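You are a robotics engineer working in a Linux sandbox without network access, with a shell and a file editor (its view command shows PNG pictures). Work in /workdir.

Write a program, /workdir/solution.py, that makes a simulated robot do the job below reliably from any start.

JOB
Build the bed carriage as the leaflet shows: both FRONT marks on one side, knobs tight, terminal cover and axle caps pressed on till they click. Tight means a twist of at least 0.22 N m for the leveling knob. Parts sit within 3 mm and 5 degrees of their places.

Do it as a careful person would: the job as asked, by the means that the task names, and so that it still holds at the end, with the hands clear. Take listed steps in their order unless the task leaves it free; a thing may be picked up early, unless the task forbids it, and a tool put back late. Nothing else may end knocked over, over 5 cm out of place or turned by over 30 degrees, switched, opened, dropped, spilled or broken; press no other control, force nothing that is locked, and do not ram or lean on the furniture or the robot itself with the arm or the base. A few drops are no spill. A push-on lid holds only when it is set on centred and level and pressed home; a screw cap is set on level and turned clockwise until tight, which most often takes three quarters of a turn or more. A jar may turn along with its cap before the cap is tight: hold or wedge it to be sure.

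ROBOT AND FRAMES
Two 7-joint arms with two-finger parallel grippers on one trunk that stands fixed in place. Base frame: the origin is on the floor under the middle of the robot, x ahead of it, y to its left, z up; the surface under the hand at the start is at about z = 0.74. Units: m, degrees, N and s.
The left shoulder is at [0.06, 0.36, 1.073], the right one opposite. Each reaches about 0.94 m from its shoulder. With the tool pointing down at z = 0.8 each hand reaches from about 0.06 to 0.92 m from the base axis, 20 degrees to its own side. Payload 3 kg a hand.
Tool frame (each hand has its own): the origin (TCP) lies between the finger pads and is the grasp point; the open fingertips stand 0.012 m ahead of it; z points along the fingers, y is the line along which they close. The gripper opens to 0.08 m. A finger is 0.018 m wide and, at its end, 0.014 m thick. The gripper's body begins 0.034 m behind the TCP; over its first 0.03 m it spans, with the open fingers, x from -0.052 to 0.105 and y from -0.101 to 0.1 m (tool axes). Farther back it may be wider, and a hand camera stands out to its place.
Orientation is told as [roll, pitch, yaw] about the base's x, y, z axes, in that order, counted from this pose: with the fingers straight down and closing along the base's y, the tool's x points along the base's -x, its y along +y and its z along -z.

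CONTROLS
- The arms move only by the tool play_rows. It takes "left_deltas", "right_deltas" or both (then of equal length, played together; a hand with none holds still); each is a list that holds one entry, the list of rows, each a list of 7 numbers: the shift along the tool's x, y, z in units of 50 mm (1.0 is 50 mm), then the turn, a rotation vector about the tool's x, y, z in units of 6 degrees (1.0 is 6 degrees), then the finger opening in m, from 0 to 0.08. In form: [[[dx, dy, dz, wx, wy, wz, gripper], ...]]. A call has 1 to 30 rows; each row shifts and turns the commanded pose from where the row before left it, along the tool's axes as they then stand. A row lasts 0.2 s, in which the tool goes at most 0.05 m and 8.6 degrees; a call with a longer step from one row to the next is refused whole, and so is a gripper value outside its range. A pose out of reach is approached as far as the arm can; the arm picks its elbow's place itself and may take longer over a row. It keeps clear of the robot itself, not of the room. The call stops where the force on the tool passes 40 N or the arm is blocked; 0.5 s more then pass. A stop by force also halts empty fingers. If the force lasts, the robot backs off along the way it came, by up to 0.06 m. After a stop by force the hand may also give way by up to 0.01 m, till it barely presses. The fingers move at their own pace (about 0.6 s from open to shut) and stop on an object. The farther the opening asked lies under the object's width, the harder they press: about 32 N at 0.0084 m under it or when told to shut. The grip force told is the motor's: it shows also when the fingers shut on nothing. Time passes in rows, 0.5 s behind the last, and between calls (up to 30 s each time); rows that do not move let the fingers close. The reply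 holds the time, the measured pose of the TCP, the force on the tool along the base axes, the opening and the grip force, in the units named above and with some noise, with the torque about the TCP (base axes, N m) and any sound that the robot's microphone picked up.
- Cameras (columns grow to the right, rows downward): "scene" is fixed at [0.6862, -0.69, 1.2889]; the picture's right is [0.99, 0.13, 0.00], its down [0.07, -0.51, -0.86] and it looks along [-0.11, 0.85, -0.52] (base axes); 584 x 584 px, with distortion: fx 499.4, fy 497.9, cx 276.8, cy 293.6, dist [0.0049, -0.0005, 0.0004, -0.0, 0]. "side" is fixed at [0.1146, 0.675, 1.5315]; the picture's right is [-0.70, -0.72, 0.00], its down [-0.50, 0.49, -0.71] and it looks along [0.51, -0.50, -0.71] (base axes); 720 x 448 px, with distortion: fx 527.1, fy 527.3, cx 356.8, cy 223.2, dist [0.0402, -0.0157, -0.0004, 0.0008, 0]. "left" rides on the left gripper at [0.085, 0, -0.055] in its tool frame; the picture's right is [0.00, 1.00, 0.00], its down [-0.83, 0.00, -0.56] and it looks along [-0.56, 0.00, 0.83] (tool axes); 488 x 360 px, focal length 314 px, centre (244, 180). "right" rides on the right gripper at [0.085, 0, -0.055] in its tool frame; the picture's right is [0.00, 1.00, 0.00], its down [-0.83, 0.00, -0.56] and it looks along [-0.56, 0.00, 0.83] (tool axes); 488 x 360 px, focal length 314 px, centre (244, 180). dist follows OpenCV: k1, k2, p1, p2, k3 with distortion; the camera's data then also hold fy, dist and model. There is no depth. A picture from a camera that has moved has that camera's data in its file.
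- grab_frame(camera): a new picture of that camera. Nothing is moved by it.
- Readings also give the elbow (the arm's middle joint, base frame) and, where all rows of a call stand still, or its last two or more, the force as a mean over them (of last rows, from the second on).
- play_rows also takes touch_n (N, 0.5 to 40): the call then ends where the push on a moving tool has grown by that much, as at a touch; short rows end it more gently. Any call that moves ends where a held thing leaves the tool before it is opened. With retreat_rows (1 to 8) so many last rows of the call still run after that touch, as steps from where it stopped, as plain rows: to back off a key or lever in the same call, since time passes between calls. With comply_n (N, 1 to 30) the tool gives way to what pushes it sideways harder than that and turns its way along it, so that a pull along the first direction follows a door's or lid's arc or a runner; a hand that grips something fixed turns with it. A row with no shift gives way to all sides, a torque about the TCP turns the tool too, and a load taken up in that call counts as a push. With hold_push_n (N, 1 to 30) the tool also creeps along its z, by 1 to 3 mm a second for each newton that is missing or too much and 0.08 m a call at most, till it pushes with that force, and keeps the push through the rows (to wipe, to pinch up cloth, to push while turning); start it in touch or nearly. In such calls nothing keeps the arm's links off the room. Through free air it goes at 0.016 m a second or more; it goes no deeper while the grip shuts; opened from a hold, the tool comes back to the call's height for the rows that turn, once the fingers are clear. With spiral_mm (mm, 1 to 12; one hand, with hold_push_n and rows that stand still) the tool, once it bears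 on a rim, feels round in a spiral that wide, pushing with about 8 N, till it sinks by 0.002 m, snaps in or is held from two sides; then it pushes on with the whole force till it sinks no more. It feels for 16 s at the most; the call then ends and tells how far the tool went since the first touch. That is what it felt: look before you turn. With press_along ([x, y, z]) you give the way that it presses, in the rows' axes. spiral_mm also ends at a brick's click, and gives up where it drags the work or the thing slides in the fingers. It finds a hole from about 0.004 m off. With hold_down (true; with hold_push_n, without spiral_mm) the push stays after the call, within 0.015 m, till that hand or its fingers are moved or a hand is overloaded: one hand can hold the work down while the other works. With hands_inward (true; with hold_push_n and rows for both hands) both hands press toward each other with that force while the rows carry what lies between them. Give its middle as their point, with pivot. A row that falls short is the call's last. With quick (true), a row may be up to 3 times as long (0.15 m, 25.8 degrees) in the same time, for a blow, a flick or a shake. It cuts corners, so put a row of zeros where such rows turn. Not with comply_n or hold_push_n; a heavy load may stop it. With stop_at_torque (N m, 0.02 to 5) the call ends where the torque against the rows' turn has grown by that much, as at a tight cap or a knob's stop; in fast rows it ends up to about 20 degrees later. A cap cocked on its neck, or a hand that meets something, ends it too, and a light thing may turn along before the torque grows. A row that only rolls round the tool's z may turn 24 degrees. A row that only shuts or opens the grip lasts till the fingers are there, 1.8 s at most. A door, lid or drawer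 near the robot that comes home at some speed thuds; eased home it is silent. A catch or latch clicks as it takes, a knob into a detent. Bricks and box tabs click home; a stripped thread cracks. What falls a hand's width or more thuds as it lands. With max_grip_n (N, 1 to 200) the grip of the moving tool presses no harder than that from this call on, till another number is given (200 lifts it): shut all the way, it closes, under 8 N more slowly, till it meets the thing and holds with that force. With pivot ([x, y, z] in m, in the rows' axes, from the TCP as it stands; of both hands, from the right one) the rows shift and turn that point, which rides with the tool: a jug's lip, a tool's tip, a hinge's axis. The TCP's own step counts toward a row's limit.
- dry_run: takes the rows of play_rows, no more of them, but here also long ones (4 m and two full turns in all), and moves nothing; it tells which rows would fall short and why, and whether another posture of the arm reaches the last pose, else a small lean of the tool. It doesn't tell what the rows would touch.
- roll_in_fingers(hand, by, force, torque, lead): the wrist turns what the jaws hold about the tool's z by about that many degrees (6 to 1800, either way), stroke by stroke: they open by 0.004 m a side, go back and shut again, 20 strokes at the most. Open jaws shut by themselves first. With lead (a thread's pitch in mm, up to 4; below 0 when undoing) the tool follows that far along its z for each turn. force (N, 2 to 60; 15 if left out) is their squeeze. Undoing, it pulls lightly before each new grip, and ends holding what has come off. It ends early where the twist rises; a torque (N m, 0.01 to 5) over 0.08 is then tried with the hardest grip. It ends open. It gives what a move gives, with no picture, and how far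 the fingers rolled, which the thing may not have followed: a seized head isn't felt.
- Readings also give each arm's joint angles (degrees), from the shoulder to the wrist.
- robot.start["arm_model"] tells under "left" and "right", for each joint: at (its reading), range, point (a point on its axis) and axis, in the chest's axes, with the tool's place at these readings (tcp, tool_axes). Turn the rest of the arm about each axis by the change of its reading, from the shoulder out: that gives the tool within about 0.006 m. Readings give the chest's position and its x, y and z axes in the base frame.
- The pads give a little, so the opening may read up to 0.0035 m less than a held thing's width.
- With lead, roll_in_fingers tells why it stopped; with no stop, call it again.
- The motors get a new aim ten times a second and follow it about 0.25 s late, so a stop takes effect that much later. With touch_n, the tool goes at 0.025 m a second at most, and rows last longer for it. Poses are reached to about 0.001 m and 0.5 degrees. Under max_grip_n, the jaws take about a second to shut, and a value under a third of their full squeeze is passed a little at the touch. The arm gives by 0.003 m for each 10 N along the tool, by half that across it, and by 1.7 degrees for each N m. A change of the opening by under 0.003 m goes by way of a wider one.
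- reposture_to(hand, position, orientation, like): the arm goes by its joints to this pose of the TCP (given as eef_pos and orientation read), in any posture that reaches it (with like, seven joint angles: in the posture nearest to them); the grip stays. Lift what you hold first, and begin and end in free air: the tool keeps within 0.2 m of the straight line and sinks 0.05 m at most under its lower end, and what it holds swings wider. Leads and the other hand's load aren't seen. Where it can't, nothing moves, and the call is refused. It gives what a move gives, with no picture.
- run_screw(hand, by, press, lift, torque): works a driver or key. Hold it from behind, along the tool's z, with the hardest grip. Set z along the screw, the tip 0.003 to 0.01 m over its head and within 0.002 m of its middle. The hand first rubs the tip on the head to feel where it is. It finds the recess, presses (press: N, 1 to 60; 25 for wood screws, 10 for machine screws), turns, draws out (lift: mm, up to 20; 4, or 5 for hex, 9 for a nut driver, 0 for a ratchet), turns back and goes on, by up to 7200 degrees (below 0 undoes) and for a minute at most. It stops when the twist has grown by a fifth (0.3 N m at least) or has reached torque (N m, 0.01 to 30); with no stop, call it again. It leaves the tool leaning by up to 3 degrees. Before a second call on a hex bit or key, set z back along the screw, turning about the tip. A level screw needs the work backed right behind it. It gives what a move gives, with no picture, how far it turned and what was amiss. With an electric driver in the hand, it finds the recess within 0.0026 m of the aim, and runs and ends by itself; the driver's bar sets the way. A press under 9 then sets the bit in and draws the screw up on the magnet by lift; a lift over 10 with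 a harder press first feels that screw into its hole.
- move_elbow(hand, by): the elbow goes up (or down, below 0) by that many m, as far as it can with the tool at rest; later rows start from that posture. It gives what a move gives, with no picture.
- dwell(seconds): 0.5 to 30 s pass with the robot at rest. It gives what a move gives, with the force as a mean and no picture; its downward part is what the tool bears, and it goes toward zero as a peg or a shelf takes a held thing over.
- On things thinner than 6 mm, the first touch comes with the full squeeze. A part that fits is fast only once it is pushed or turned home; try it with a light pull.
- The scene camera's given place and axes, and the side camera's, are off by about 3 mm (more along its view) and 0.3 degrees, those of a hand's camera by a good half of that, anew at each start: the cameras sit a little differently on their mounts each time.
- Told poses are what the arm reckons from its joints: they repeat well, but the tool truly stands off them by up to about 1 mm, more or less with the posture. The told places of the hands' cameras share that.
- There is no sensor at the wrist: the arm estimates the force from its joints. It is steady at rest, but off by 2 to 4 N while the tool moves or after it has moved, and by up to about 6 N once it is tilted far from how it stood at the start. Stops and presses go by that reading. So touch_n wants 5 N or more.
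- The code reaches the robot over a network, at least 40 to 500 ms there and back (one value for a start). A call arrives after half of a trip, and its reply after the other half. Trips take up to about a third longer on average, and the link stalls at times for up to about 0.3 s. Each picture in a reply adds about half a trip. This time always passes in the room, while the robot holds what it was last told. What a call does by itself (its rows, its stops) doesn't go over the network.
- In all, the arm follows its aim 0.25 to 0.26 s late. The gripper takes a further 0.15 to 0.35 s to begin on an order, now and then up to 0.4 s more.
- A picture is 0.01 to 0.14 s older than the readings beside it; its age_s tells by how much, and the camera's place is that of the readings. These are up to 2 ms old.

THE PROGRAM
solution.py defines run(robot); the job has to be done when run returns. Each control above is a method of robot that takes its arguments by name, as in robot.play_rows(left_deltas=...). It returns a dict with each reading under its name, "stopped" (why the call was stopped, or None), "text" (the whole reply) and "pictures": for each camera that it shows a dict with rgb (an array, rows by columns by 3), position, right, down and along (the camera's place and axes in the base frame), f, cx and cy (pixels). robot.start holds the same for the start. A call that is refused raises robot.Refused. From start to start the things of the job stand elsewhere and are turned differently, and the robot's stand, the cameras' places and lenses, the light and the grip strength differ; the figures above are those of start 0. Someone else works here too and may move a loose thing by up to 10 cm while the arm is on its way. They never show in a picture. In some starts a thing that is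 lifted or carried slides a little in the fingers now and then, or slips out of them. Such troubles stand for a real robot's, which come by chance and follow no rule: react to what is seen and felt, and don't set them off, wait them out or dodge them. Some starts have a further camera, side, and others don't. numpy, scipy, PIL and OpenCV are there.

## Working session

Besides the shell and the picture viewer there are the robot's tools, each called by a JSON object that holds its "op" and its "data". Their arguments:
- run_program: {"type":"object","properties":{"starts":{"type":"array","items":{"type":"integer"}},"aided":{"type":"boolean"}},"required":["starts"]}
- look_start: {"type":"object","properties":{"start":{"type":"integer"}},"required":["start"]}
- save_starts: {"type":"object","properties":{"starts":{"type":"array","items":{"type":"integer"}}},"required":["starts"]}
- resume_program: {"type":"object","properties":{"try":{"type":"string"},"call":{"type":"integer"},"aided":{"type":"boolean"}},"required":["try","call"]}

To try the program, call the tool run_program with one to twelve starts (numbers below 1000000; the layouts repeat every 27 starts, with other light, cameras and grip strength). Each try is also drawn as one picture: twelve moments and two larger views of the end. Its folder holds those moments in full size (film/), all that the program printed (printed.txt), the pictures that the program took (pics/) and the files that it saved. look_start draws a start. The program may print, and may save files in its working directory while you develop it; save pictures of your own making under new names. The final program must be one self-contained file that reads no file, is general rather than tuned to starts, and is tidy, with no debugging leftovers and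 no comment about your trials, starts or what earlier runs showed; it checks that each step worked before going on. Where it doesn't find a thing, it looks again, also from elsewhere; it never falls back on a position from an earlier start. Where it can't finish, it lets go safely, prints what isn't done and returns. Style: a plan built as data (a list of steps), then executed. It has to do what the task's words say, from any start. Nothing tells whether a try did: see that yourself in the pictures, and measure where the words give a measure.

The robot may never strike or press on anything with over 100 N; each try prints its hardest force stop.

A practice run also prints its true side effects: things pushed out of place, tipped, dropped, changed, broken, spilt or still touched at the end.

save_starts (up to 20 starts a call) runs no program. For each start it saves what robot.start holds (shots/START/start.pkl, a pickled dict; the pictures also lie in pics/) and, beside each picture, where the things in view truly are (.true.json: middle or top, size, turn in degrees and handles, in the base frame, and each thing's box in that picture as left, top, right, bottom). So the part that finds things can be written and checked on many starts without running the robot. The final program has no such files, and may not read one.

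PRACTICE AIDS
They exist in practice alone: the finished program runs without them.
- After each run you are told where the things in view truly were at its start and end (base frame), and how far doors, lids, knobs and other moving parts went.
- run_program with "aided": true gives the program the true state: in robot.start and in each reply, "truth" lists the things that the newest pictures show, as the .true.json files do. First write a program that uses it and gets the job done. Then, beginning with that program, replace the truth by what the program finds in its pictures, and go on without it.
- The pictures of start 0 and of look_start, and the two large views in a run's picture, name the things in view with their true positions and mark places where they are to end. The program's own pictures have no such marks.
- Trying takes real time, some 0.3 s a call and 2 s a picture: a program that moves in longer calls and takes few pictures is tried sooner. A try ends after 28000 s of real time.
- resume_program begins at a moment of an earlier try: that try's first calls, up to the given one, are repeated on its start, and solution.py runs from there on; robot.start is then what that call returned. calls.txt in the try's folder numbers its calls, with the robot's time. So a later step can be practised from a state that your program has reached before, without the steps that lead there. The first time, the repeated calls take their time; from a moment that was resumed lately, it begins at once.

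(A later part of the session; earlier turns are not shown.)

```bash
cd /workdir && cat src/a_base.py src/b_vision.py
```

```text
"""Builds the bed carriage in the order of its leaflet.

The hand cameras find the bed and the loose parts. For each step of PLAN a grasp is chosen that is in
reach and clear of everything at both ends; the part is picked, measured in the fingers, felt onto its
pin and checked in a new picture. Units: m, degrees and N, except where a number is scaled by MM.
"""
from dataclasses import dataclass
from itertools import product

import cv2
import numpy as np
from scipy.optimize import least_squares
from scipy.spatial.transform import Rotation

MM = 0.001
TABLE = 0.74
BED_TOP = TABLE + 13 * MM
UP = np.array([0.0, 0.0, 1.0])


class Setback(Exception):
    """A step did not go as meant."""


# ---------------------------------------------------------------- geometry

def turn(axes, degrees):
    return Rotation.from_euler(axes, degrees, degrees=True).as_matrix()


def wrap(degrees, middle=0.0):
    return (degrees - middle + 180) % 360 - 180 + middle


class Pose:
    """A place with axes; called with points, it maps them from its own frame to the outer one."""

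    def __init__(self, at=(0, 0, 0), axes=np.eye(3)):
        self.at, self.axes = np.array(at, float), axes

    def __call__(self, points):
        return np.asarray(points) @ self.axes.T + self.at

    def __mul__(self, inner):
        return Pose(self(inner.at), self.axes @ inner.axes)

    def local(self, points):
        return (np.asarray(points) - self.at) @ self.axes

    def inverse(self):
        return Pose(self.local(np.zeros(3)), self.axes.T)

    def shifted(self, by):
        return Pose(self.at + by, self.axes)

    def at_height(self, z):
        return Pose([*self.at[:2], z], self.axes)

    def turned(self, degrees, axis='z'):
        return Pose(self.at, self.axes @ turn(axis, degrees))


def apart(a, b):
    """The level distance between two points."""
    return float(np.hypot(*(np.asarray(a)[:2] - np.asarray(b)[:2])))


def angle(a, b):
    """The angle between two directions."""
    return np.degrees(np.arctan2(np.linalg.norm(np.cross(a, b)), a @ b))


def rings(*radii_and_heights, centre=(0, 0)):
    """Points on level circles, which are given in mm."""
    angles = np.linspace(0, 2 * np.pi, 32, endpoint=False)
    return MM * np.vstack([np.c_[centre[0] + r * np.cos(angles), centre[1] + r * np.sin(angles), np.full(32, z)]
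                           for r, z in radii_and_heights])


def patch(x0, x1, y0, y1, z, step=5):
    """Points all over a level rectangle, which is given in mm."""
    xs, ys = (np.linspace(a, b, int(np.ceil(abs(b - a) / step)) + 1) for a, b in ((x0, x1), (y0, y1)))
    return MM * np.array([(x, y, z) for x in xs for y in ys])


def rectangle(x, y):
    return [(x, y), (-x, y), (-x, -y), (x, -y)]


def mirrored(points):
    return np.vstack([points * [x, y, 1] for x in (1, -1) for y in (1, -1)])


# ---------------------------------------------------------------- the parts and their places

STUDS = [(62, 68), (62, -68), (-62, -68), (-62, 68)]
AXLES = [(27, 20), (0, -20), (-27, 20)]

# The top surfaces of the fixtures. The bed's frame lies in its face, with FRONT toward -x.
NEST = np.vstack([patch(-98, 98, -98, 98, -3, 7), patch(-82, 82, -82, 82, 0, 7), patch(62, 76, -12, 12, 9),
                  mirrored(patch(44, 90.5, 82.5, 90.5, 3)), mirrored(patch(82.5, 90.5, 44, 90.5, 3))]
                 + [rings((2.5, 34), centre=stud) for stud in STUDS])
STAND = np.vstack([patch(-80, 80, -60, 60, 4, 7), mirrored(patch(54, 70, 0, 55, 18))])
STAND_RAILS = 18 * MM
LEAFLET = patch(0, 297, -210, 210, 0, 10) @ turn('y', -56).T    # from the middle of its foot
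PLATE_CORNERS = [(74, 80), (50, 80), (50, 27), (-50, 27), (-50, 80), (-74, 80),
                 (-74, -80), (-50, -80), (-50, -27), (50, -27), (50, -80), (74, -80)]


@dataclass(frozen=True, eq=False)
class Kind:
    """A kind of part. Its frame lies in the middle of its underside; its numbers are in mm."""
    name: str
    solid: np.ndarray       # points on its surface
    hues: tuple             # the range of its hue; None where it has no colour
    size: tuple             # its width along x and y where it is gripped, and the height of its middle
    symmetry: int           # the turn that leaves it the same; 0 if it is round
    tips: tuple             # heights of the fingertips over its underside to choose from
    shifts: tuple           # how far off its middle it may be gripped
    squeeze: float
    entry: float            # how far it goes on from where it first meets its pin
    mark: float = None      # the radius at which its underside looks unlike its top; None if both are alike
    clicks: bool = False

    @property
    def middle(self):
        return self.size[2] * MM * UP


COVER = Kind('terminal cover', np.vstack([patch(-10.3, 10.3, -15.3, 15.3, z) for z in (0, 13.8)]), (32, 70),
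             (21, 31, 7), 180, tips=(3, 7), shifts=(4, 8, 12), squeeze=25, entry=9, mark=5, clicks=True)
SPACER = Kind('silicone spacer', rings((7.85, 0.3), (7.85, 17.7), (3, 18)), (10, 37),
              (16, 16, 9), 0, tips=(5.5, 10), shifts=(3, 6), squeeze=18, entry=34)
PLATE = Kind('carriage plate', np.vstack([mirrored(patch(50, 74, 0, 80, 4)), patch(-50, 50, -27, 27, 4)]
                                         + [rings((2.5, 29), (5, 10), centre=axle) for axle in AXLES]), None,
             (148, 54, 2), 360, tips=(-7, -3, 0.7), shifts=(12, 24), squeeze=200, entry=16)
KNOB = Kind('leveling knob', rings((17.4, 4.6), (17.4, 13.8), (10, 14), (3, 14)), (200, 240),
            (36, 36, 9.2), 0, tips=(3, 7), shifts=(3, 6), squeeze=30, entry=6, mark=4.5)
WHEEL = Kind('guide wheel', rings((9.7, 0), (12, 2.5), (12, 7.5), (9.7, 10), (3, 10)), None,
             (24, 24, 5), 0, tips=(2.5, 5), shifts=(3, 6), squeeze=25, entry=19)
CAP = Kind('axle cap', rings((6.8, 0), (6.8, 9.8), (3.6, 13.5)), (-25, 16),
           (14, 14, 6), 0, tips=(2.5, 5), shifts=(3, 6), squeeze=25, entry=8.5, mark=1, clicks=True)
SMALL_KINDS = (COVER, SPACER, KNOB, WHEEL, CAP)
THREAD = 5.5 * MM       # how far a knob runs down its stud until it is tight


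@dataclass(frozen=True)
class Step:
    action: str         # the method of Builder that carries it out
    kind: Kind
    seat: tuple         # mm in the bed's frame

    def __str__(self):
        return f'{self.action} the {self.kind.name} at {self.seat[:2]}'


PLAN = ([Step('mount', COVER, (69, 0, 0))]
        + [Step('mount', SPACER, (*stud, 0)) for stud in STUDS]
        + [Step('mount', PLATE, (0, 0, 18))]
        + [Step(action, KNOB, (*stud, 28)) for stud in STUDS for action in ('mount', 'tighten')]
        + [Step('mount', WHEEL, (*axle, 28)) for axle in AXLES]
        + [Step('mount', CAP, (*axle, 38.5)) for axle in AXLES])

# ---------------------------------------------------------------- pictures

CAMERA = Pose([0.085, 0, -0.055], turn('y', -34.22) @ turn('z', 90))    # in the tool's frame

# Edges of the open pads in the tool's frame, each as start, end and the way to its dark side.
PAD_EDGES = MM * np.array([edge for s in (1, -1) for edge in (
    [[9, s * 49.3, 8], [9, s * 49.3, -3], [0, -s, 0]], [[7, s * 50.05, -4], [-7, s * 50.05, -4], [0, -s, 0]],
    [[9, s * 42, 9.15], [9, s * 46.5, 9.15], [0, 0, -1]], [[-9, s * 42, -5.4], [-9, s * 46.5, -5.4], [1, 0, 0]])])


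class View:
    """A picture with its camera's pose. With an opening, the fingers hide a part of it."""

    def __init__(self, picture, mount=(0, 0, 0), gain=(1, 1, 1), opening=None):
        self.rgb = picture['rgb'] * np.float32(gain)
        self.light = self.rgb.mean(axis=2)
        self.hsv = cv2.cvtColor(cv2.GaussianBlur(self.rgb, (0, 0), 0.6), cv2.COLOR_RGB2HSV)
        axes = np.array([picture['right'], picture['down'], picture['along']]).T
        self.eye = Pose(picture['position'], axes) * Pose(mount)
        self.focus, self.centre = picture['f'], np.array([picture['cx'], picture['cy']]) - 0.5
        self.opening = opening
        self.fields = {}

    def project(self, points):
        local = self.eye.local(points)
        return self.centre + self.focus * local[..., :2] / np.maximum(local[..., 2:], MM)

    def rays(self, pixels):
        return (np.asarray(pixels) - self.centre) / self.focus @ self.eye.axes[:, :2].T + self.eye.axes[:, 2]

    def onto(self, pixels, z):
        rays = self.rays(pixels)
        return self.eye.at + rays * (z - self.eye.at[2]) / np.minimum(rays[..., 2:], -MM)

    def sees(self, pixels):
        seen = ((pixels > 2) & (pixels < np.array(self.light.shape[::-1]) - 3)).all(axis=-1)
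        if self.opening is not None:
            seen &= (pixels[..., 1] < 256) | (abs(pixels[..., 0] - self.centre[0]) < 1500 * self.opening - 12)
        return seen

    def tint(self, hues):
        """How clearly each pixel has a colour in this range of hues, from 0 to 1."""
        hue, saturation, value = cv2.split(self.hsv)
        return (((hue - hues[0]) % 360 < hues[1] - hues[0]) * np.clip((saturation - 0.35) / 0.35, 0, 1)
                * np.minimum(saturation * value / 24, 1))

    def coolness(self):
        red, green, blue = cv2.split(cv2.GaussianBlur(self.rgb, (0, 0), 1))
        return (2 * blue - red - green) / (2 * blue + red + green + 1)

    def darkness(self):
        """Which pixels are as dark as the plate."""
        return self.hsv[..., 2] < 0.3 * np.median(self.hsv[..., 2])

    def greyness(self):
        """From -1 where a pixel is as warm in colour as the table to 1 where it is white or grey; 0 on the plate."""
        coolness = self.coolness()
        return np.clip((coolness - np.median(coolness)) / 0.03 - 1, -1, 1) * ~self.darkness()

    def whiteness(self):
        """How clearly each pixel is light and cooler in colour than the table near it, from 0 to 1."""
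        width = int(0.08 * self.focus / (self.eye.at[2] - TABLE)) | 1
        plain = np.float32((self.hsv[..., 1] < 0.4) & (self.light > 0.55 * np.median(self.light)))
        coolness = self.coolness()
        total, weight = (cv2.blur(image, (width, width)) for image in (plain * coolness, plain))
        return plain * np.clip((coolness - (total - 0.005) / (weight + 0.05)) / 0.04, 0, 1)

    def field(self, kind):
        """An image that is high on parts of this kind and falls off at their outline."""
        if kind not in self.fields:
            self.fields[kind] = (-np.log(self.hsv[..., 2] + 25) if kind is PLATE
                                 else self.whiteness() if kind is WHEEL else self.tint(kind.hues))
        return self.fields[kind]

    def filling(self, kind, pose):
        """How fully a small part's colour fills its outline at this pose, and how fully a border round it."""
        pixels = self.project(pose(kind.solid))
        corner, size = pixels.min(axis=0) - 6, np.int32(np.minimum(np.ptp(pixels, axis=0), 300)) + 13
        inside = np.zeros(size[::-1], np.float32)
        cv2.fillConvexPoly(inside, cv2.convexHull(np.int32(np.round(16 * (pixels - corner)))), 1, shift=4)
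        window = corner + np.mgrid[:size[0], :size[1]].T
        seen, colour = self.sees(window), sample(self.field(kind), window) > 0.5
        return tuple((area * seen * colour).sum() / max((area * seen).sum(), 1)
                     for area in (inside, cv2.dilate(inside, None, iterations=5) - inside))

    def covers(self, points, pixel):
        """Whether the pixel lies within the hull of these points."""
        hull = cv2.convexHull(self.project(points).astype(np.float32))
        return cv2.pointPolygonTest(hull, tuple(map(float, pixel)), False) > 0


def sample(image, pixels):
    return cv2.remap(image, pixels.astype(np.float32), None, cv2.INTER_LINEAR, borderMode=cv2.BORDER_REPLICATE)


def edge_points(view, pose, edges, spacing):
    """Points along straight edges (start, end, outward), with their outward normals in the picture."""
    rows = np.array([(a + t * (b - a), b - a, out) for a, b, out in edges
                     for t in np.linspace(0, 1, int(np.linalg.norm(b - a) / spacing) + 2)])
    points, along, outward = rows.transpose(1, 0, 2)
    pixels = view.project(pose(points))
    normals = (view.project(pose(points + MM * along)) - pixels)[:, ::-1] * [1, -1]
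    normals /= np.linalg.norm(normals, axis=1, keepdims=True) + 1e-12
    side = ((view.project(pose(points + MM * outward)) - pixels) * normals).sum(axis=1, keepdims=True)
    return points, normals * np.sign(side)


def polygon_edges(corners):
    corners = MM * np.c_[corners, np.zeros(len(corners))]
    return [np.array([a + 0.06 * (b - a), b + 0.06 * (a - b), np.cross(b - a, UP)])
            for a, b in zip(corners, np.roll(corners, -1, axis=0))]


def bed_outline(view, pose):
    return edge_points(view, pose, polygon_edges(rectangle(81, 81)), 3 * MM)


def plate_outline(view, pose):
    """Of each side of the plate, the lower edge shows where the side faces the camera, else the upper."""
    eye, edges = pose.local(view.eye.at), polygon_edges(PLATE_CORNERS)
    for edge in edges:
        edge[:2, 2] = 0 if (eye - edge[0]) @ edge[2] > 0 else 4 * MM
    return edge_points(view, pose, edges, 3 * MM)


def outline_of(kind):
    def hull_outline(view, pose):
        pixels = view.project(pose(kind.solid))
        start = cv2.convexHull(pixels.astype(np.float32), returnPoints=False)[:, 0]
        end = np.roll(start, -1)
        lengths = np.linalg.norm(pixels[end] - pixels[start], axis=1)
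        marks = (np.arange(48) + 0.5) / 48 * lengths.sum()
        side = np.searchsorted(lengths.cumsum(), marks)
        rest = ((lengths.cumsum()[side] - marks) / lengths[side])[:, None]
        normals = (pixels[end] - pixels[start])[side, ::-1] * [1, -1] / lengths[side, None]
        return kind.solid[start[side]] * rest + kind.solid[end[side]] * (1 - rest), normals
    return plate_outline if kind is PLATE else hull_outline


def fit(sights, outline, guess, spread, reaches=(8, 4, 2), least=0.2):
    """Moves a pose until its outline lies on the edges in some (view, field) pairs.

    spread tells how far the guess may be off: mm along and degrees about its own axes, 0 for not at all.
    Returns the pose and the share of the visible outline that lies on an edge.
    """
    spread = np.array(spread, float)
    free = spread > 0

    def posed(x):
        change = np.zeros(6)
        change[free] = x * spread[free]
        return guess * Pose(change[:3] * MM, Rotation.from_rotvec(change[3:], degrees=True).as_matrix())

    def misses(x):
        pose = posed(x)
        return np.concatenate([((view.project(pose(points)) - edge) * normals).sum(axis=1)
                               for view, points, edge, normals in matches] + [x])

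    x = np.zeros(free.sum())
    for reach in reaches:
        matches, visible, offsets = [], 0, np.arange(-reach, reach + 0.1, 0.25)
        for view, field in sights:
            points, normals = outline(view, posed(x))
            pixels = view.project(posed(x)(points))
            probes = pixels[:, None] + offsets[:, None] * normals[:, None]
            drop = sum(np.sign(k) * sample(field, probes - k * normals[:, None]) for k in (1.5, 0.75, -0.75, -1.5)) / 2
            best = drop.argmax(axis=1)
            good = view.sees(pixels) & (drop.max(axis=1) > least) & (best > 0) & (best < len(offsets) - 1)
            visible += view.sees(pixels).sum()
            matches.append((view, points[good], probes[good, best[good]], normals[good]))
        x = least_squares(misses, x, loss='cauchy', f_scale=max(0.7, reach / 4), xtol=1e-3, ftol=1e-4).x
    return posed(x), (abs(misses(x)[:-len(x)]) < 1.3).sum() / max(visible, 24)


def calibrate(picture):
    """A hand camera's offset on its mount and its white balance, from the open fingers in its picture."""
    view = View(picture)
    view.eye = CAMERA
    pads, _ = fit([(view, np.log(view.light + 20))], lambda v, pose: edge_points(v, pose, PAD_EDGES, 0.5 * MM),
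                  Pose(), (3, 3, 3, 0, 0, 0), (14, 8, 3, 2), 0.15)
    white = np.median(np.vstack([view.rgb[330:345, 25:45], view.rgb[330:345, -45:-25]]), axis=(0, 1))
    return -pads.at @ CAMERA.axes, white.mean() / white


def level_grid(centre, half_x, half_y, z, step):
    x, y = np.meshgrid(np.arange(-half_x, half_x, step), np.arange(-half_y, half_y, step), indexing='ij')
    return np.stack([centre[0] + x, centre[1] + y, np.full(x.shape, z)], axis=-1)


def from_above(views, field_of, grid):
    """The mean of a field over the views that show each point of a level grid; 0 where none does."""
    total, count = np.zeros(grid.shape[:2], np.float32), np.zeros(grid.shape[:2], np.float32)
    for view in views:
        pixels = view.project(grid)
        total += view.sees(pixels) * sample(np.float32(field_of(view)), pixels)
        count += view.sees(pixels)
    return total / np.maximum(count, 1)


def match_shape(evidence, grid, corners, yaws):
    """Where a polygon (mm) best covers positive evidence and has negative evidence round it."""
    step = grid[1, 0, 0] - grid[0, 0, 0]
    half = int((np.linalg.norm(corners, axis=1).max() + 16) * MM / step)
    results = []
    for yaw in yaws:
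        inside = np.zeros((2 * half + 1,) * 2, np.float32)
        polygon = half + np.array(corners) @ turn('z', yaw)[:2, :2].T * MM / step
        cv2.fillPoly(inside, [np.int32(np.round(16 * polygon[:, ::-1]))], 1, shift=4)
        border = cv2.dilate(inside, None, iterations=int(12 * MM / step)) - inside
        scores = cv2.filter2D(evidence, -1, inside / inside.sum() - border / border.sum(),
                              borderType=cv2.BORDER_CONSTANT) / 2
        best = np.unravel_index(scores.argmax(), scores.shape)
        results.append((Pose(grid[best], turn('z', yaw)), scores[best]))
    return max(results, key=lambda result: result[1])


def lettered_side(views, pose, yaws, lettering):
    """The pose, turned by the one of these yaws that puts white letters where FRONT is printed."""
    def whiteness(yaw):
        spots = [(view, view.project(pose.turned(yaw)(lettering))) for view in views]
        levels = np.concatenate([sample(view.rgb.min(axis=2), pixels[None])[0][view.sees(pixels)]
                                 for view, pixels in spots])
        return np.percentile(levels, 80) if len(levels) > 20 else 45
    return pose.turned(max(yaws, key=whiteness))


def spot_bed(views):
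    """Roughly where the red bed lies in its green nest, or None."""
    grid = level_grid((0.7, 0), 0.4, 0.5, BED_TOP, 4 * MM)
    evidence = from_above(views, lambda view: view.tint((-25, 12)) - 2 * view.tint((85, 160)), grid)
    pose, score = match_shape(evidence, grid, rectangle(81, 81), range(-45, 45, 5))
    return pose if score > 0.35 else None


def fit_bed(views, guess, spread, reaches=(8, 4, 2)):
    sights = [(view, np.clip(view.rgb[..., 0] - view.rgb[..., 1], 0, None) / 80) for view in views]
    return fit(sights, bed_outline, guess, spread, reaches)


def fit_plate(views, guess, spread=(15, 15, 12, 6, 6, 6), reaches=(12, 8, 4, 2, 2)):
    return fit([(view, view.field(PLATE)) for view in views], plate_outline, guess, spread, reaches, 0.3)


def find_plate(views, around):
    """The pose of the loose plate, or None."""
    grids = [level_grid(around, 0.3, 0.72, TABLE + height * MM, 3 * MM) for height in (8, 20, 32, 46)]
    rough, score = max((match_shape(from_above(views, lambda view: 2.0 * view.darkness() - 1, grid), grid,
                                    PLATE_CORNERS, range(0, 180, 6)) for grid in grids), key=lambda match: match[1])
    if score < 0.3:
        return None
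    views = sorted(views, key=lambda view: apart(view.eye.at, rough.at))[:3]
    pose, share = max((fit_plate(views, rough.shifted(-PLATE.middle).turned(tilt, axis))
                       for tilt, axis in [(0, 'x'), *product((12, -12), 'xy')]), key=lambda result: result[1])
    return lettered_side(views, pose, (0, 180), patch(-65, -59, -16, 16, 4, 1)) if share > 0.6 else None


def find_stand(views, around):
    """The pose of the grey stand, which the plate may partly hide, or None."""
    grid = level_grid(around - (0.04, 0, 0), 0.15, 0.55, TABLE + 8 * MM, 2 * MM)
    pose, score = match_shape(from_above(views, View.greyness, grid), grid, rectangle(79, 59), range(-90, 90, 3))
    return pose.at_height(TABLE) if score > 0.3 else None


def find_leaflet(views, around):
    """The pose of the leaflet that leans behind the work, or None."""
    grid = level_grid(around + (0.22, 0, 0), 0.13, 0.55, TABLE, 3 * MM)
    strip, score = match_shape(from_above(views, View.greyness, grid), grid, rectangle(15, 210), range(-30, 31, 2))
    edges = MM * np.array([[(0, -205, 0), (0, 205, 0), (0, 0, -1)]]
                          + [[(3, y, 5), (34, y, 50), (0, y, 0)] for y in (210, -210)])
    pose, share = fit([(view, view.greyness()) for view in views], lambda v, p: edge_points(v, p, edges, 4 * MM),
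                      strip * Pose([-15 * MM, 0, 0]), (10, 20, 0, 0, 0, 3), (20, 10, 4, 2), 0.4)
    return pose if score > 0.1 and share > 0.3 else None


def spot_patches(view, kind, masks):
    """The middle pixels of the patches that have about the colour and size of such a part, outside some hulls."""
    shown = np.uint8(view.field(kind) > 0.5)
    for points in masks:
        cv2.fillConvexPoly(shown, cv2.convexHull(np.int32(np.clip(view.project(points), -9999, 9999))), 0)
    width = int(3 * MM * view.focus / (view.eye.at[2] - TABLE)) | 1
    _, _, stats, middles = cv2.connectedComponentsWithStats(cv2.morphologyEx(shown, cv2.MORPH_OPEN, np.ones((width,) * 2)))
    patches = []
    for (left, top, across, down, area), pixel in zip(stats[1:], middles[1:]):
        outline = view.project(view.onto(pixel, TABLE) + kind.solid).astype(np.float32)
        if (0.22 < area / max(cv2.contourArea(cv2.convexHull(outline)), 1) < 3
                and view.sees(np.array([(left, top), (left, top + down), (left + across, top + down)])).all()):
            patches.append(pixel)
    return patches


def fit_small(views, kind, guess, spread):
    """Like fit, for a small part; the figure that it returns also tells how well the part's colour fills it."""
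    pose, share = fit([(view, view.field(kind)) for view in views], outline_of(kind), guess, spread)
    return pose, (share + np.mean([np.subtract(*view.filling(kind, pose)) for view in views])) / 2


def underside_shows(view, kind, pose):
    """From 1 where the part's underside is seen as it should be at this pose to -1 where its top is; else 0."""
    facing = 1 - angle(-pose.axes[:, 2], view.eye.at - pose.at) / 80
    if kind.mark is None or facing <= 0:
        return 0.0
    mark, body = (view.project(pose(points))[None] for points in (rings((kind.mark, 0)), kind.solid * (0.85, 0.85, 1)))
    value = view.hsv[..., 2]
    unlike = (sample(view.field(kind), mark) < 0.5) | (sample(value, mark) < 0.65 * np.percentile(sample(value, body), 70))
    return min(1.0, 3 * facing) * (2 * unlike.mean() - 1)


def make_out(views, pixels, kind):
    """The pose of a small part that lies anyhow, from its middle pixel in several views; or None."""
    rays = [view.rays(pixel) for view, pixel in zip(views, pixels)]
    across = [np.eye(3) - np.outer(ray, ray) / (ray @ ray) for ray in rays]
    middle = np.linalg.solve(sum(across), sum(m @ view.eye.at for m, view in zip(across, views)))

    def placed(yaw, tilt, spin):
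        axes = turn('ZYZ', [yaw, tilt, spin])
        return Pose(middle - axes @ kind.middle, axes)

    def judge(pose, quality):
        return quality + 0.3 * np.mean([underside_shows(view, kind, pose) for view in views])

    results = []
    for tilt in (0, 35, 90, 145, 180)[:3 if kind.mark is None else 5]:
        guesses = [placed(yaw, tilt, spin) for yaw in range(0, 360 if tilt % 180 or kind.symmetry else 1, 20)
                   for spin in range(0, kind.symmetry or 1, 90)]
        guesses.sort(key=lambda pose: -judge(pose, np.mean([np.subtract(*view.filling(kind, pose)) for view in views])))
        for guess in guesses[:4]:
            rests = tilt % 90 == 0
            upright = abs(guess.axes[2]) > 0.99
            pose, quality = fit_small(views, kind, guess, (5, 5, 5, *(upright * 15 if rests else (15, 15, 15))))
            results.append((judge(pose, quality) + 0.06 * rests, quality, pose))
    _, quality, pose = max(results, key=lambda result: result[0])
    return pose if quality > 0.5 else None
```

```bash
cd /workdir && cat src/c_world.py src/d_hand.py
```

```text
# ---------------------------------------------------------------- what lies where

@dataclass(eq=False)
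class Thing:
    kind: Kind
    pose: Pose
    known: bool = True      # how it lies has been made out
    distance: float = 1.0   # from the camera that saw it best

    @property
    def middle(self):
        return self.pose(self.kind.middle)

    @property
    def tilt(self):
        return angle(self.pose.axes[:, 2], UP)

    def points(self, scale=1.0):
        return self.pose(self.kind.middle + scale * (self.kind.solid - self.kind.middle))


class Bench:
    """What is known of the table: the fixtures, the loose parts and those already mounted."""

    def __init__(self, bed):
        self.bed = bed
        self.stand = None
        self.leaflet = None
        self.ground = bed(NEST)     # points that are known to lie over the table
        self.loose = []
        self.mounted = {}           # by their seats

    def seat(self, step):
        return self.bed * Pose(MM * np.array(step.seat))

    def parts(self, kind):
        return [thing for thing in self.loose if thing.kind is kind]

    def wanted(self, kind):
        """How many parts of this kind are still to be mounted."""
        return len({step.seat for step in PLAN if step.kind is kind} - set(self.mounted))

    def tall_things(self):
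        return self.leaflet.shifted([-4 * MM, 0, 0])(LEAFLET) if self.leaflet else np.zeros((0, 3))

    def obstacles(self, but=None):
        """Points on and under all that a hand has to keep clear of."""
        things = [thing for thing in self.loose + list(self.mounted.values()) if thing is not but]
        tops = np.vstack([self.bed(NEST), self.tall_things()] + ([self.stand(STAND)] if self.stand else [])
                         + [thing.points() for thing in things])
        below = np.vstack([tops[::2] - depth * MM * UP for depth in (18, 36, 54)])
        return np.vstack([tops, below[below[:, 2] > BED_TOP + 3 * MM]])

    def patches(self, view, kind):
        """The middle pixels of what may be loose parts of a small kind."""
        masks = [thing.points(1.3) for thing in self.mounted.values() if thing.kind is kind]
        masks += [self.leaflet(LEAFLET)] if self.leaflet else []
        masks += [self.bed(patch(-84, 84, -84, 84, 0, 168))] if kind is CAP else []
        masks += [self.stand(STAND)] if kind is WHEEL and self.stand else []
        return [pixel for pixel in spot_patches(view, kind, masks)
                if (abs(view.onto(pixel, TABLE) - self.bed.at)[:2] < (0.34, 0.66)).all()]

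    def notice(self, view):
        """Brings the small loose parts up to date from a picture, and returns those that it shows well."""
        seen = []
        for kind in filter(self.wanted, SMALL_KINDS):
            missed = self.parts(kind)
            for pixel in self.patches(view, kind):
                thing = next((thing for thing in missed if view.covers(thing.points(1.2), pixel)), None)
                if thing:
                    missed.remove(thing)
                else:
                    thing = Thing(kind, Pose(view.onto(pixel, TABLE + kind.middle[2]) - kind.middle), known=False)
                    self.loose.append(thing)
                if self.update(thing, view):
                    seen.append(thing)
            self.loose = [thing for thing in self.loose if not (thing in missed and self.shows(view, thing))]
        return seen

    @staticmethod
    def update(thing, view):
        """Corrects a thing's place from a picture; returns whether the picture shows it as it is thought to lie."""
        kind, level = thing.kind, abs(thing.pose.axes[2]) > 0.99
        spread = (*(7 * ~level), *(25 * level * (1, 1, bool(kind.symmetry)))) if level.any() else (2, 2, 2, 0, 0, 0)
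        pose, quality = max((fit_small([view], kind, thing.pose.turned(yaw), spread) for yaw
                             in range(0, 1 if thing.known else kind.symmetry or 1, 45)), key=lambda result: result[1])
        distance = np.linalg.norm(pose.at - view.eye.at)
        if quality > 0.5 and distance < max(thing.distance, 0.2):
            thing.pose, thing.distance = pose, distance
        return quality > 0.5

    def shows(self, view, thing):
        """Whether this thing would have to be seen in a picture."""
        blinds = [self.bed(NEST)] + [other.points() for other in self.parts(PLATE) + list(self.mounted.values())]
        return (np.linalg.norm(thing.pose.at - view.eye.at) < 0.2 and view.sees(view.project(thing.points(1.4))).all()
                and not any(view.covers(points, view.project(thing.middle)) for points in blinds))

    def free_places(self, thing, near):
        """Poses at which a part can be set down upright with room round it, the nearest to a point first."""
        obstacles = self.obstacles(but=thing)
        places = []
        if thing.kind is PLATE and self.stand:
            others = np.vstack([self.bed(NEST)] + [other.points() for other in self.loose if other is not thing])
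            for y, yaw in product((0, 20, -20, 35), (0, 180)):
                place = (self.stand * Pose([0, y * MM, STAND_RAILS])).turned(yaw)
                if (abs(place.local(others)[:, :2]) > (0.09, 0.095)).any(axis=1).all():
                    places.append(place)
        ground = cv2.convexHull(np.float32(self.ground[:, :2]))
        room = np.array([0.095, 0.1]) if thing.kind is PLATE else np.array([0.045, 0.045])
        grid = level_grid(self.bed.at, 0.25, 0.55, TABLE, 0.015).reshape(-1, 3)
        for at in sorted(grid, key=lambda at: apart(at, near)):
            place = Pose(at, self.bed.axes)
            if (cv2.pointPolygonTest(ground, tuple(at[:2]), True) > room[0] - 0.04
                    and all(apart(at, other.at) > 0.03 for other in places)
                    and (abs(place.local(obstacles)[:, :2]) > room).any(axis=1).all()):
                places.append(place)
                if len(places) >= 16:
                    break
        return places

# ---------------------------------------------------------------- the hands

DOWN = np.diag([-1.0, 1.0, -1.0])
CRUISE = TABLE + 0.095      # height of the TCP at which a hand and its load pass over the work
STRETCH = 0.712             # the farthest that a wrist gets from its shoulder
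ROOM = 2.5 * MM             # the least room that a hand needs beside it


def tool_axes(yaw=0.0, lean=0.0):
    """The tool pointing down; a positive lean lifts its camera's side."""
    return turn('xyz', [0, lean, yaw]) @ DOWN


def gripper_boxes(inner, outer):
    """The half of the gripper at y > 0, as (low, high) corners; its pad sweeps between two openings."""
    near, far = inner / MM / 2, outer / MM / 2
    return MM * np.array([
        [(-9, near, -4), (9, far + 14, 12)], [(-10, near, -14), (10, far + 21, -4)],    # pad, slanted shank
        [(-11, near, -36), (11, far + 29, -14)], [(-22, -1, -55), (22, 102, -34)],      # finger's root, palm
        [(-33, -1, -110), (33, 105, -55)], [(-55, -1, -280), (55, 95, -107)],           # housing, wrist
        [(-53, -1, -80), (-30, 30, -41)], [(30, -1, -95), (107, 25, -45)]])             # sensor, camera


def room_around(tool, boxes, obstacles):
    """The gap between the gripper at this pose and the nearest obstacle. Less of it is needed below than beside."""
    lowest = tool.at[2] + np.minimum(boxes[:, 0] * [1, 0, 1] * tool.axes[2], boxes[:, 1] * [1, 0, 1] * tool.axes[2]).sum(
        axis=1) - boxes[:, 1, 1] * abs(tool.axes[2, 1])
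    if lowest.min() < TABLE:
        return -1.0
    local = tool.local(obstacles - 2 * MM * UP)
    local[:, 1] = abs(local[:, 1])
    local = local[(local < (0.12, 0.12, 0.025)).all(axis=1) & (local[:, 0] > -0.07)][:, None]
    return np.maximum(boxes[:, 0] - local, local - boxes[:, 1]).max(axis=2).min(initial=0.012)


class Hand:
    """One arm with its gripper and camera."""

    def __init__(self, robot, side):
        self.robot, self.side = robot, side
        self.sign = 1 if side == 'left' else -1
        self.shoulder = np.array([0.06, 0.36 * self.sign, 1.073])
        self.rest = Pose([0.45, 0.48 * self.sign, 1.0], DOWN)
        self.mount, self.gain = calibrate(robot.start['pictures'][side])
        self.read(robot.start)
        self.aim, self.gap = self.pose, 0.08    # the commanded pose and opening
        self.load = None                        # the thing in its fingers, posed in the tool's frame
        self.heard_click = False

    def read(self, reply):
        self.pose = Pose(reply[f'{self.side}_eef_pos'], turn('xyz', reply[f'{self.side}_orientation']) @ DOWN)
        self.opening = reply[f'{self.side}_opening']

    def look(self):
        picture = self.robot.grab_frame(camera=self.side)['pictures'][self.side]
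        return View(picture, self.mount, self.gain, self.opening)

    def bearing(self, at):
        return np.degrees(np.arctan2(at[1] - self.shoulder[1], at[0] - self.shoulder[0]))

    def angles(self, pose):
        """Roll, pitch and yaw, with the yaw counted the way that the wrist gets there."""
        roll, pitch, yaw = Rotation.from_matrix(pose.axes @ DOWN).as_euler('xyz', degrees=True)
        return np.array([roll, pitch, wrap(yaw, self.bearing(pose.at) - 45 * self.sign)])

    def twist(self, pose):
        return (self.angles(pose)[2] - self.bearing(pose.at)) * self.sign

    def stretch(self, pose):
        wrist = pose.local(self.shoulder) + (0, 0, 0.207)
        return np.hypot(wrist[2], np.hypot(*wrist[:2]) - 0.088)

    def reaches(self, pose):
        return self.stretch(pose) <= STRETCH and -205 <= self.twist(pose) <= 110 and pose.at[1] * self.sign > -0.24

    def path(self, poses, pace=0.045):
        """The poses, a row apart, from the commanded one through these."""
        result = []
        for a, b in zip([self.aim] + poses, poses):
            start, change = self.angles(a), self.angles(b) - self.angles(a)
            count = int(np.ceil(max(np.linalg.norm(b.at - a.at) / pace, np.linalg.norm(change) / 7.5) - 1e-6))
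            result += [Pose(a.at + (b.at - a.at) * k / count, turn('xyz', start + change * k / count) @ DOWN)
                       for k in range(1, count + 1)]
        return result

    def rows(self, poses, gap=None, pace=0.045):
        """Rows through these poses, which count as commanded from here on."""
        self.gap = self.gap if gap is None else gap
        rows = []
        for pose in self.path(poses, pace):
            step = self.aim.inverse() * pose
            rows.append([*step.at / 0.05, *Rotation.from_matrix(step.axes).as_rotvec(degrees=True) / 6, self.gap])
            self.aim = pose
        return rows

    def play(self, rows, **options):
        """Plays rows and returns why they were stopped, if they were."""
        for first in range(0, len(rows), 30):
            batch = np.array(rows[first:first + 30], float).tolist()
            reply = self.robot.play_rows(**{f'{self.side}_deltas': [batch]}, **options)
            self.read(reply)
            self.heard_click |= 'snap' in reply['text'] or 'click' in reply['text']
            if reply['stopped'] or 'hold_push_n' in options:
                self.aim = self.pose
            if self.load and ('left the tool' in reply['text'] or self.opening < 8 * MM):
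                kind, self.load = self.load.kind, None
                raise Setback(f'the {kind.name} left the fingers')
            if reply['stopped']:
                return reply['stopped']
        return None

    def move(self, rows):
        """Plays rows through free air."""
        stopped = self.play(rows)
        if stopped:
            raise Setback(f'the {self.side} hand was stopped: {stopped}')
        if np.linalg.norm(self.pose.at - self.aim.at) < 3 * MM:
            self.aim = self.aim.shifted(0.3 * (self.pose.at - self.aim.at))

    def feel(self, poses, force, pace):
        """Moves slowly through these poses; returns whether a touch ended it."""
        return bool(self.play(self.rows(poses, pace=pace), touch_n=force))

    def press(self, force, **options):
        self.play([[0] * 6 + [self.gap]] * 3, hold_push_n=force, press_along=(-UP @ self.aim.axes).tolist(), **options)

    def set_fingers(self, gap, force=200):
        self.gap = gap
        if gap:
            self.load = None
        self.play([[0] * 6 + [gap]], max_grip_n=force)


# ---------------------------------------------------------------- choosing grasps

@dataclass(frozen=True)
class Grip:
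    """A way to hold an upright part. The tool leans about the line along which its fingers close."""
    kind: Kind
    yaw: float
    lean: float
    shift: float
    tip: float

    @property
    def width(self):
        return self.kind.size[self.yaw % 180 == 0]

    @property
    def cost(self):
        return (abs(self.lean) / 8 + abs(self.shift) / self.kind.size[0] * 7 + self.kind.tips.index(self.tip) / 2
                + (self.yaw == 90))

    def tool(self, part, yaw=0):
        """The tool's pose for a part at this pose; yaw is a turn that leaves the part the same."""
        lean = np.radians(self.lean)
        height = self.tip + 12 * MM * np.cos(lean) + 9 * MM * abs(np.sin(lean))
        return part.turned(self.yaw + yaw) * Pose([self.shift, 0, height], tool_axes(0, self.lean))


def grips_for(kind):
    yaws = {0: (0,), 180: (0, 90), 360: (0, 180)}[kind.symmetry]
    shifts = {PLATE: (0, 12, -12, 24, -24), COVER: (0, 4, -4, 8, -8)}.get(kind, (0, 3.5, -3.5))
    leans = (0, -10, 10, -15, 15, 20, 25, 30, 35)
    return sorted((Grip(kind, yaw, lean, shift * MM, tip) for yaw, lean, shift, tip
                   in product(yaws, leans, shifts, kind.tips)), key=lambda grip: grip.cost)


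@dataclass
class Transfer:
    """How one hand takes a thing to a place: the tool's poses at both ends."""
    hand: Hand
    thing: Thing
    grip: Grip
    start: Pose
    end: Pose
    cost: float

    @property
    def opening(self):
        return self.grip.width + (12 if self.thing.kind is PLATE else 9) * MM


def best_stance(hand, grip, part, obstacles):
    """The easiest pose of the tool for this grip on a part at this pose, with its cost; or (None, infinity)."""
    def effort(tool):
        return (abs(hand.twist(tool)) / 120 + abs(hand.angles(tool)[2] - hand.angles(hand.aim)[2]) / 400
                + max(0, hand.stretch(tool) - 0.7) / 0.008)

    tools = [grip.tool(part, yaw) for yaw in range(0, 360, grip.kind.symmetry or 15)]
    boxes = gripper_boxes(grip.width, grip.width + 9 * MM)
    best, least = None, np.inf
    for cost, tool in sorted(((effort(tool), tool) for tool in tools if hand.reaches(tool)), key=lambda pair: pair[0]):
        if cost >= least:
            break
        room = room_around(tool, boxes, obstacles)
        cost += max(0, 7 * MM - room) / (2 * MM)
        if room >= ROOM and cost < least:
            best, least = tool, cost
    return best, least


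def plan_transfer(bench, hands, things, place, active=None):
    """The easiest way to take one of these things to a place, or None."""
    best = None
    for thing in things:
        obstacles = bench.obstacles(but=thing)
        over = thing.pose.local(obstacles)
        if thing.kind is not PLATE and ((np.hypot(*over[:, :2].T) < thing.kind.size[0] / 2) & (over[:, 2] > 0.011)).any():
            continue
        at_start, at_end = (obstacles[np.hypot(*(obstacles - pose.at)[:, :2].T) < 0.25] for pose in (thing.pose, place))
        for hand, grip in product(hands, grips_for(thing.kind)):
            cost = grip.cost + apart(thing.pose.at, place.at) + 0.5 * (hand is not active)
            if best and cost >= best.cost:
                continue
            end, end_cost = best_stance(hand, grip, place, at_end)
            start, start_cost = best_stance(hand, grip, thing.pose, at_start) if end else (None, np.inf)
            if start and (best is None or cost + start_cost + end_cost < best.cost):
                best = Transfer(hand, thing, grip, start, end, cost + start_cost + end_cost)
    return best


def plan_strokes(hand, knob, obstacles):
    """The tool's pose at the start of a clockwise stroke on a knob, and that stroke's sweep; or (None, 0)."""
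    boxes = gripper_boxes(KNOB.size[0], KNOB.size[0] + 10 * MM)
    best, sweep = None, 0
    for lean in (0, 10, -10, 15, 20, 25, 30, 35):
        grip, first, run = Grip(KNOB, 0, lean, 0, KNOB.tips[0]), None, 0
        top = hand.bearing(knob.at) + (105 if hand.sign > 0 else 200)
        for yaw in top - np.arange(0, 306, 5):
            tool = grip.tool(Pose(knob.at), yaw)
            if hand.reaches(tool) and room_around(tool, boxes, obstacles) >= ROOM:
                first, run = (first, run + 5) if first else (tool, 0)
                if sweep < run <= 285:
                    best, sweep = first, run
            else:
                first = None
        if sweep >= 100:
            break
    return best, sweep
```

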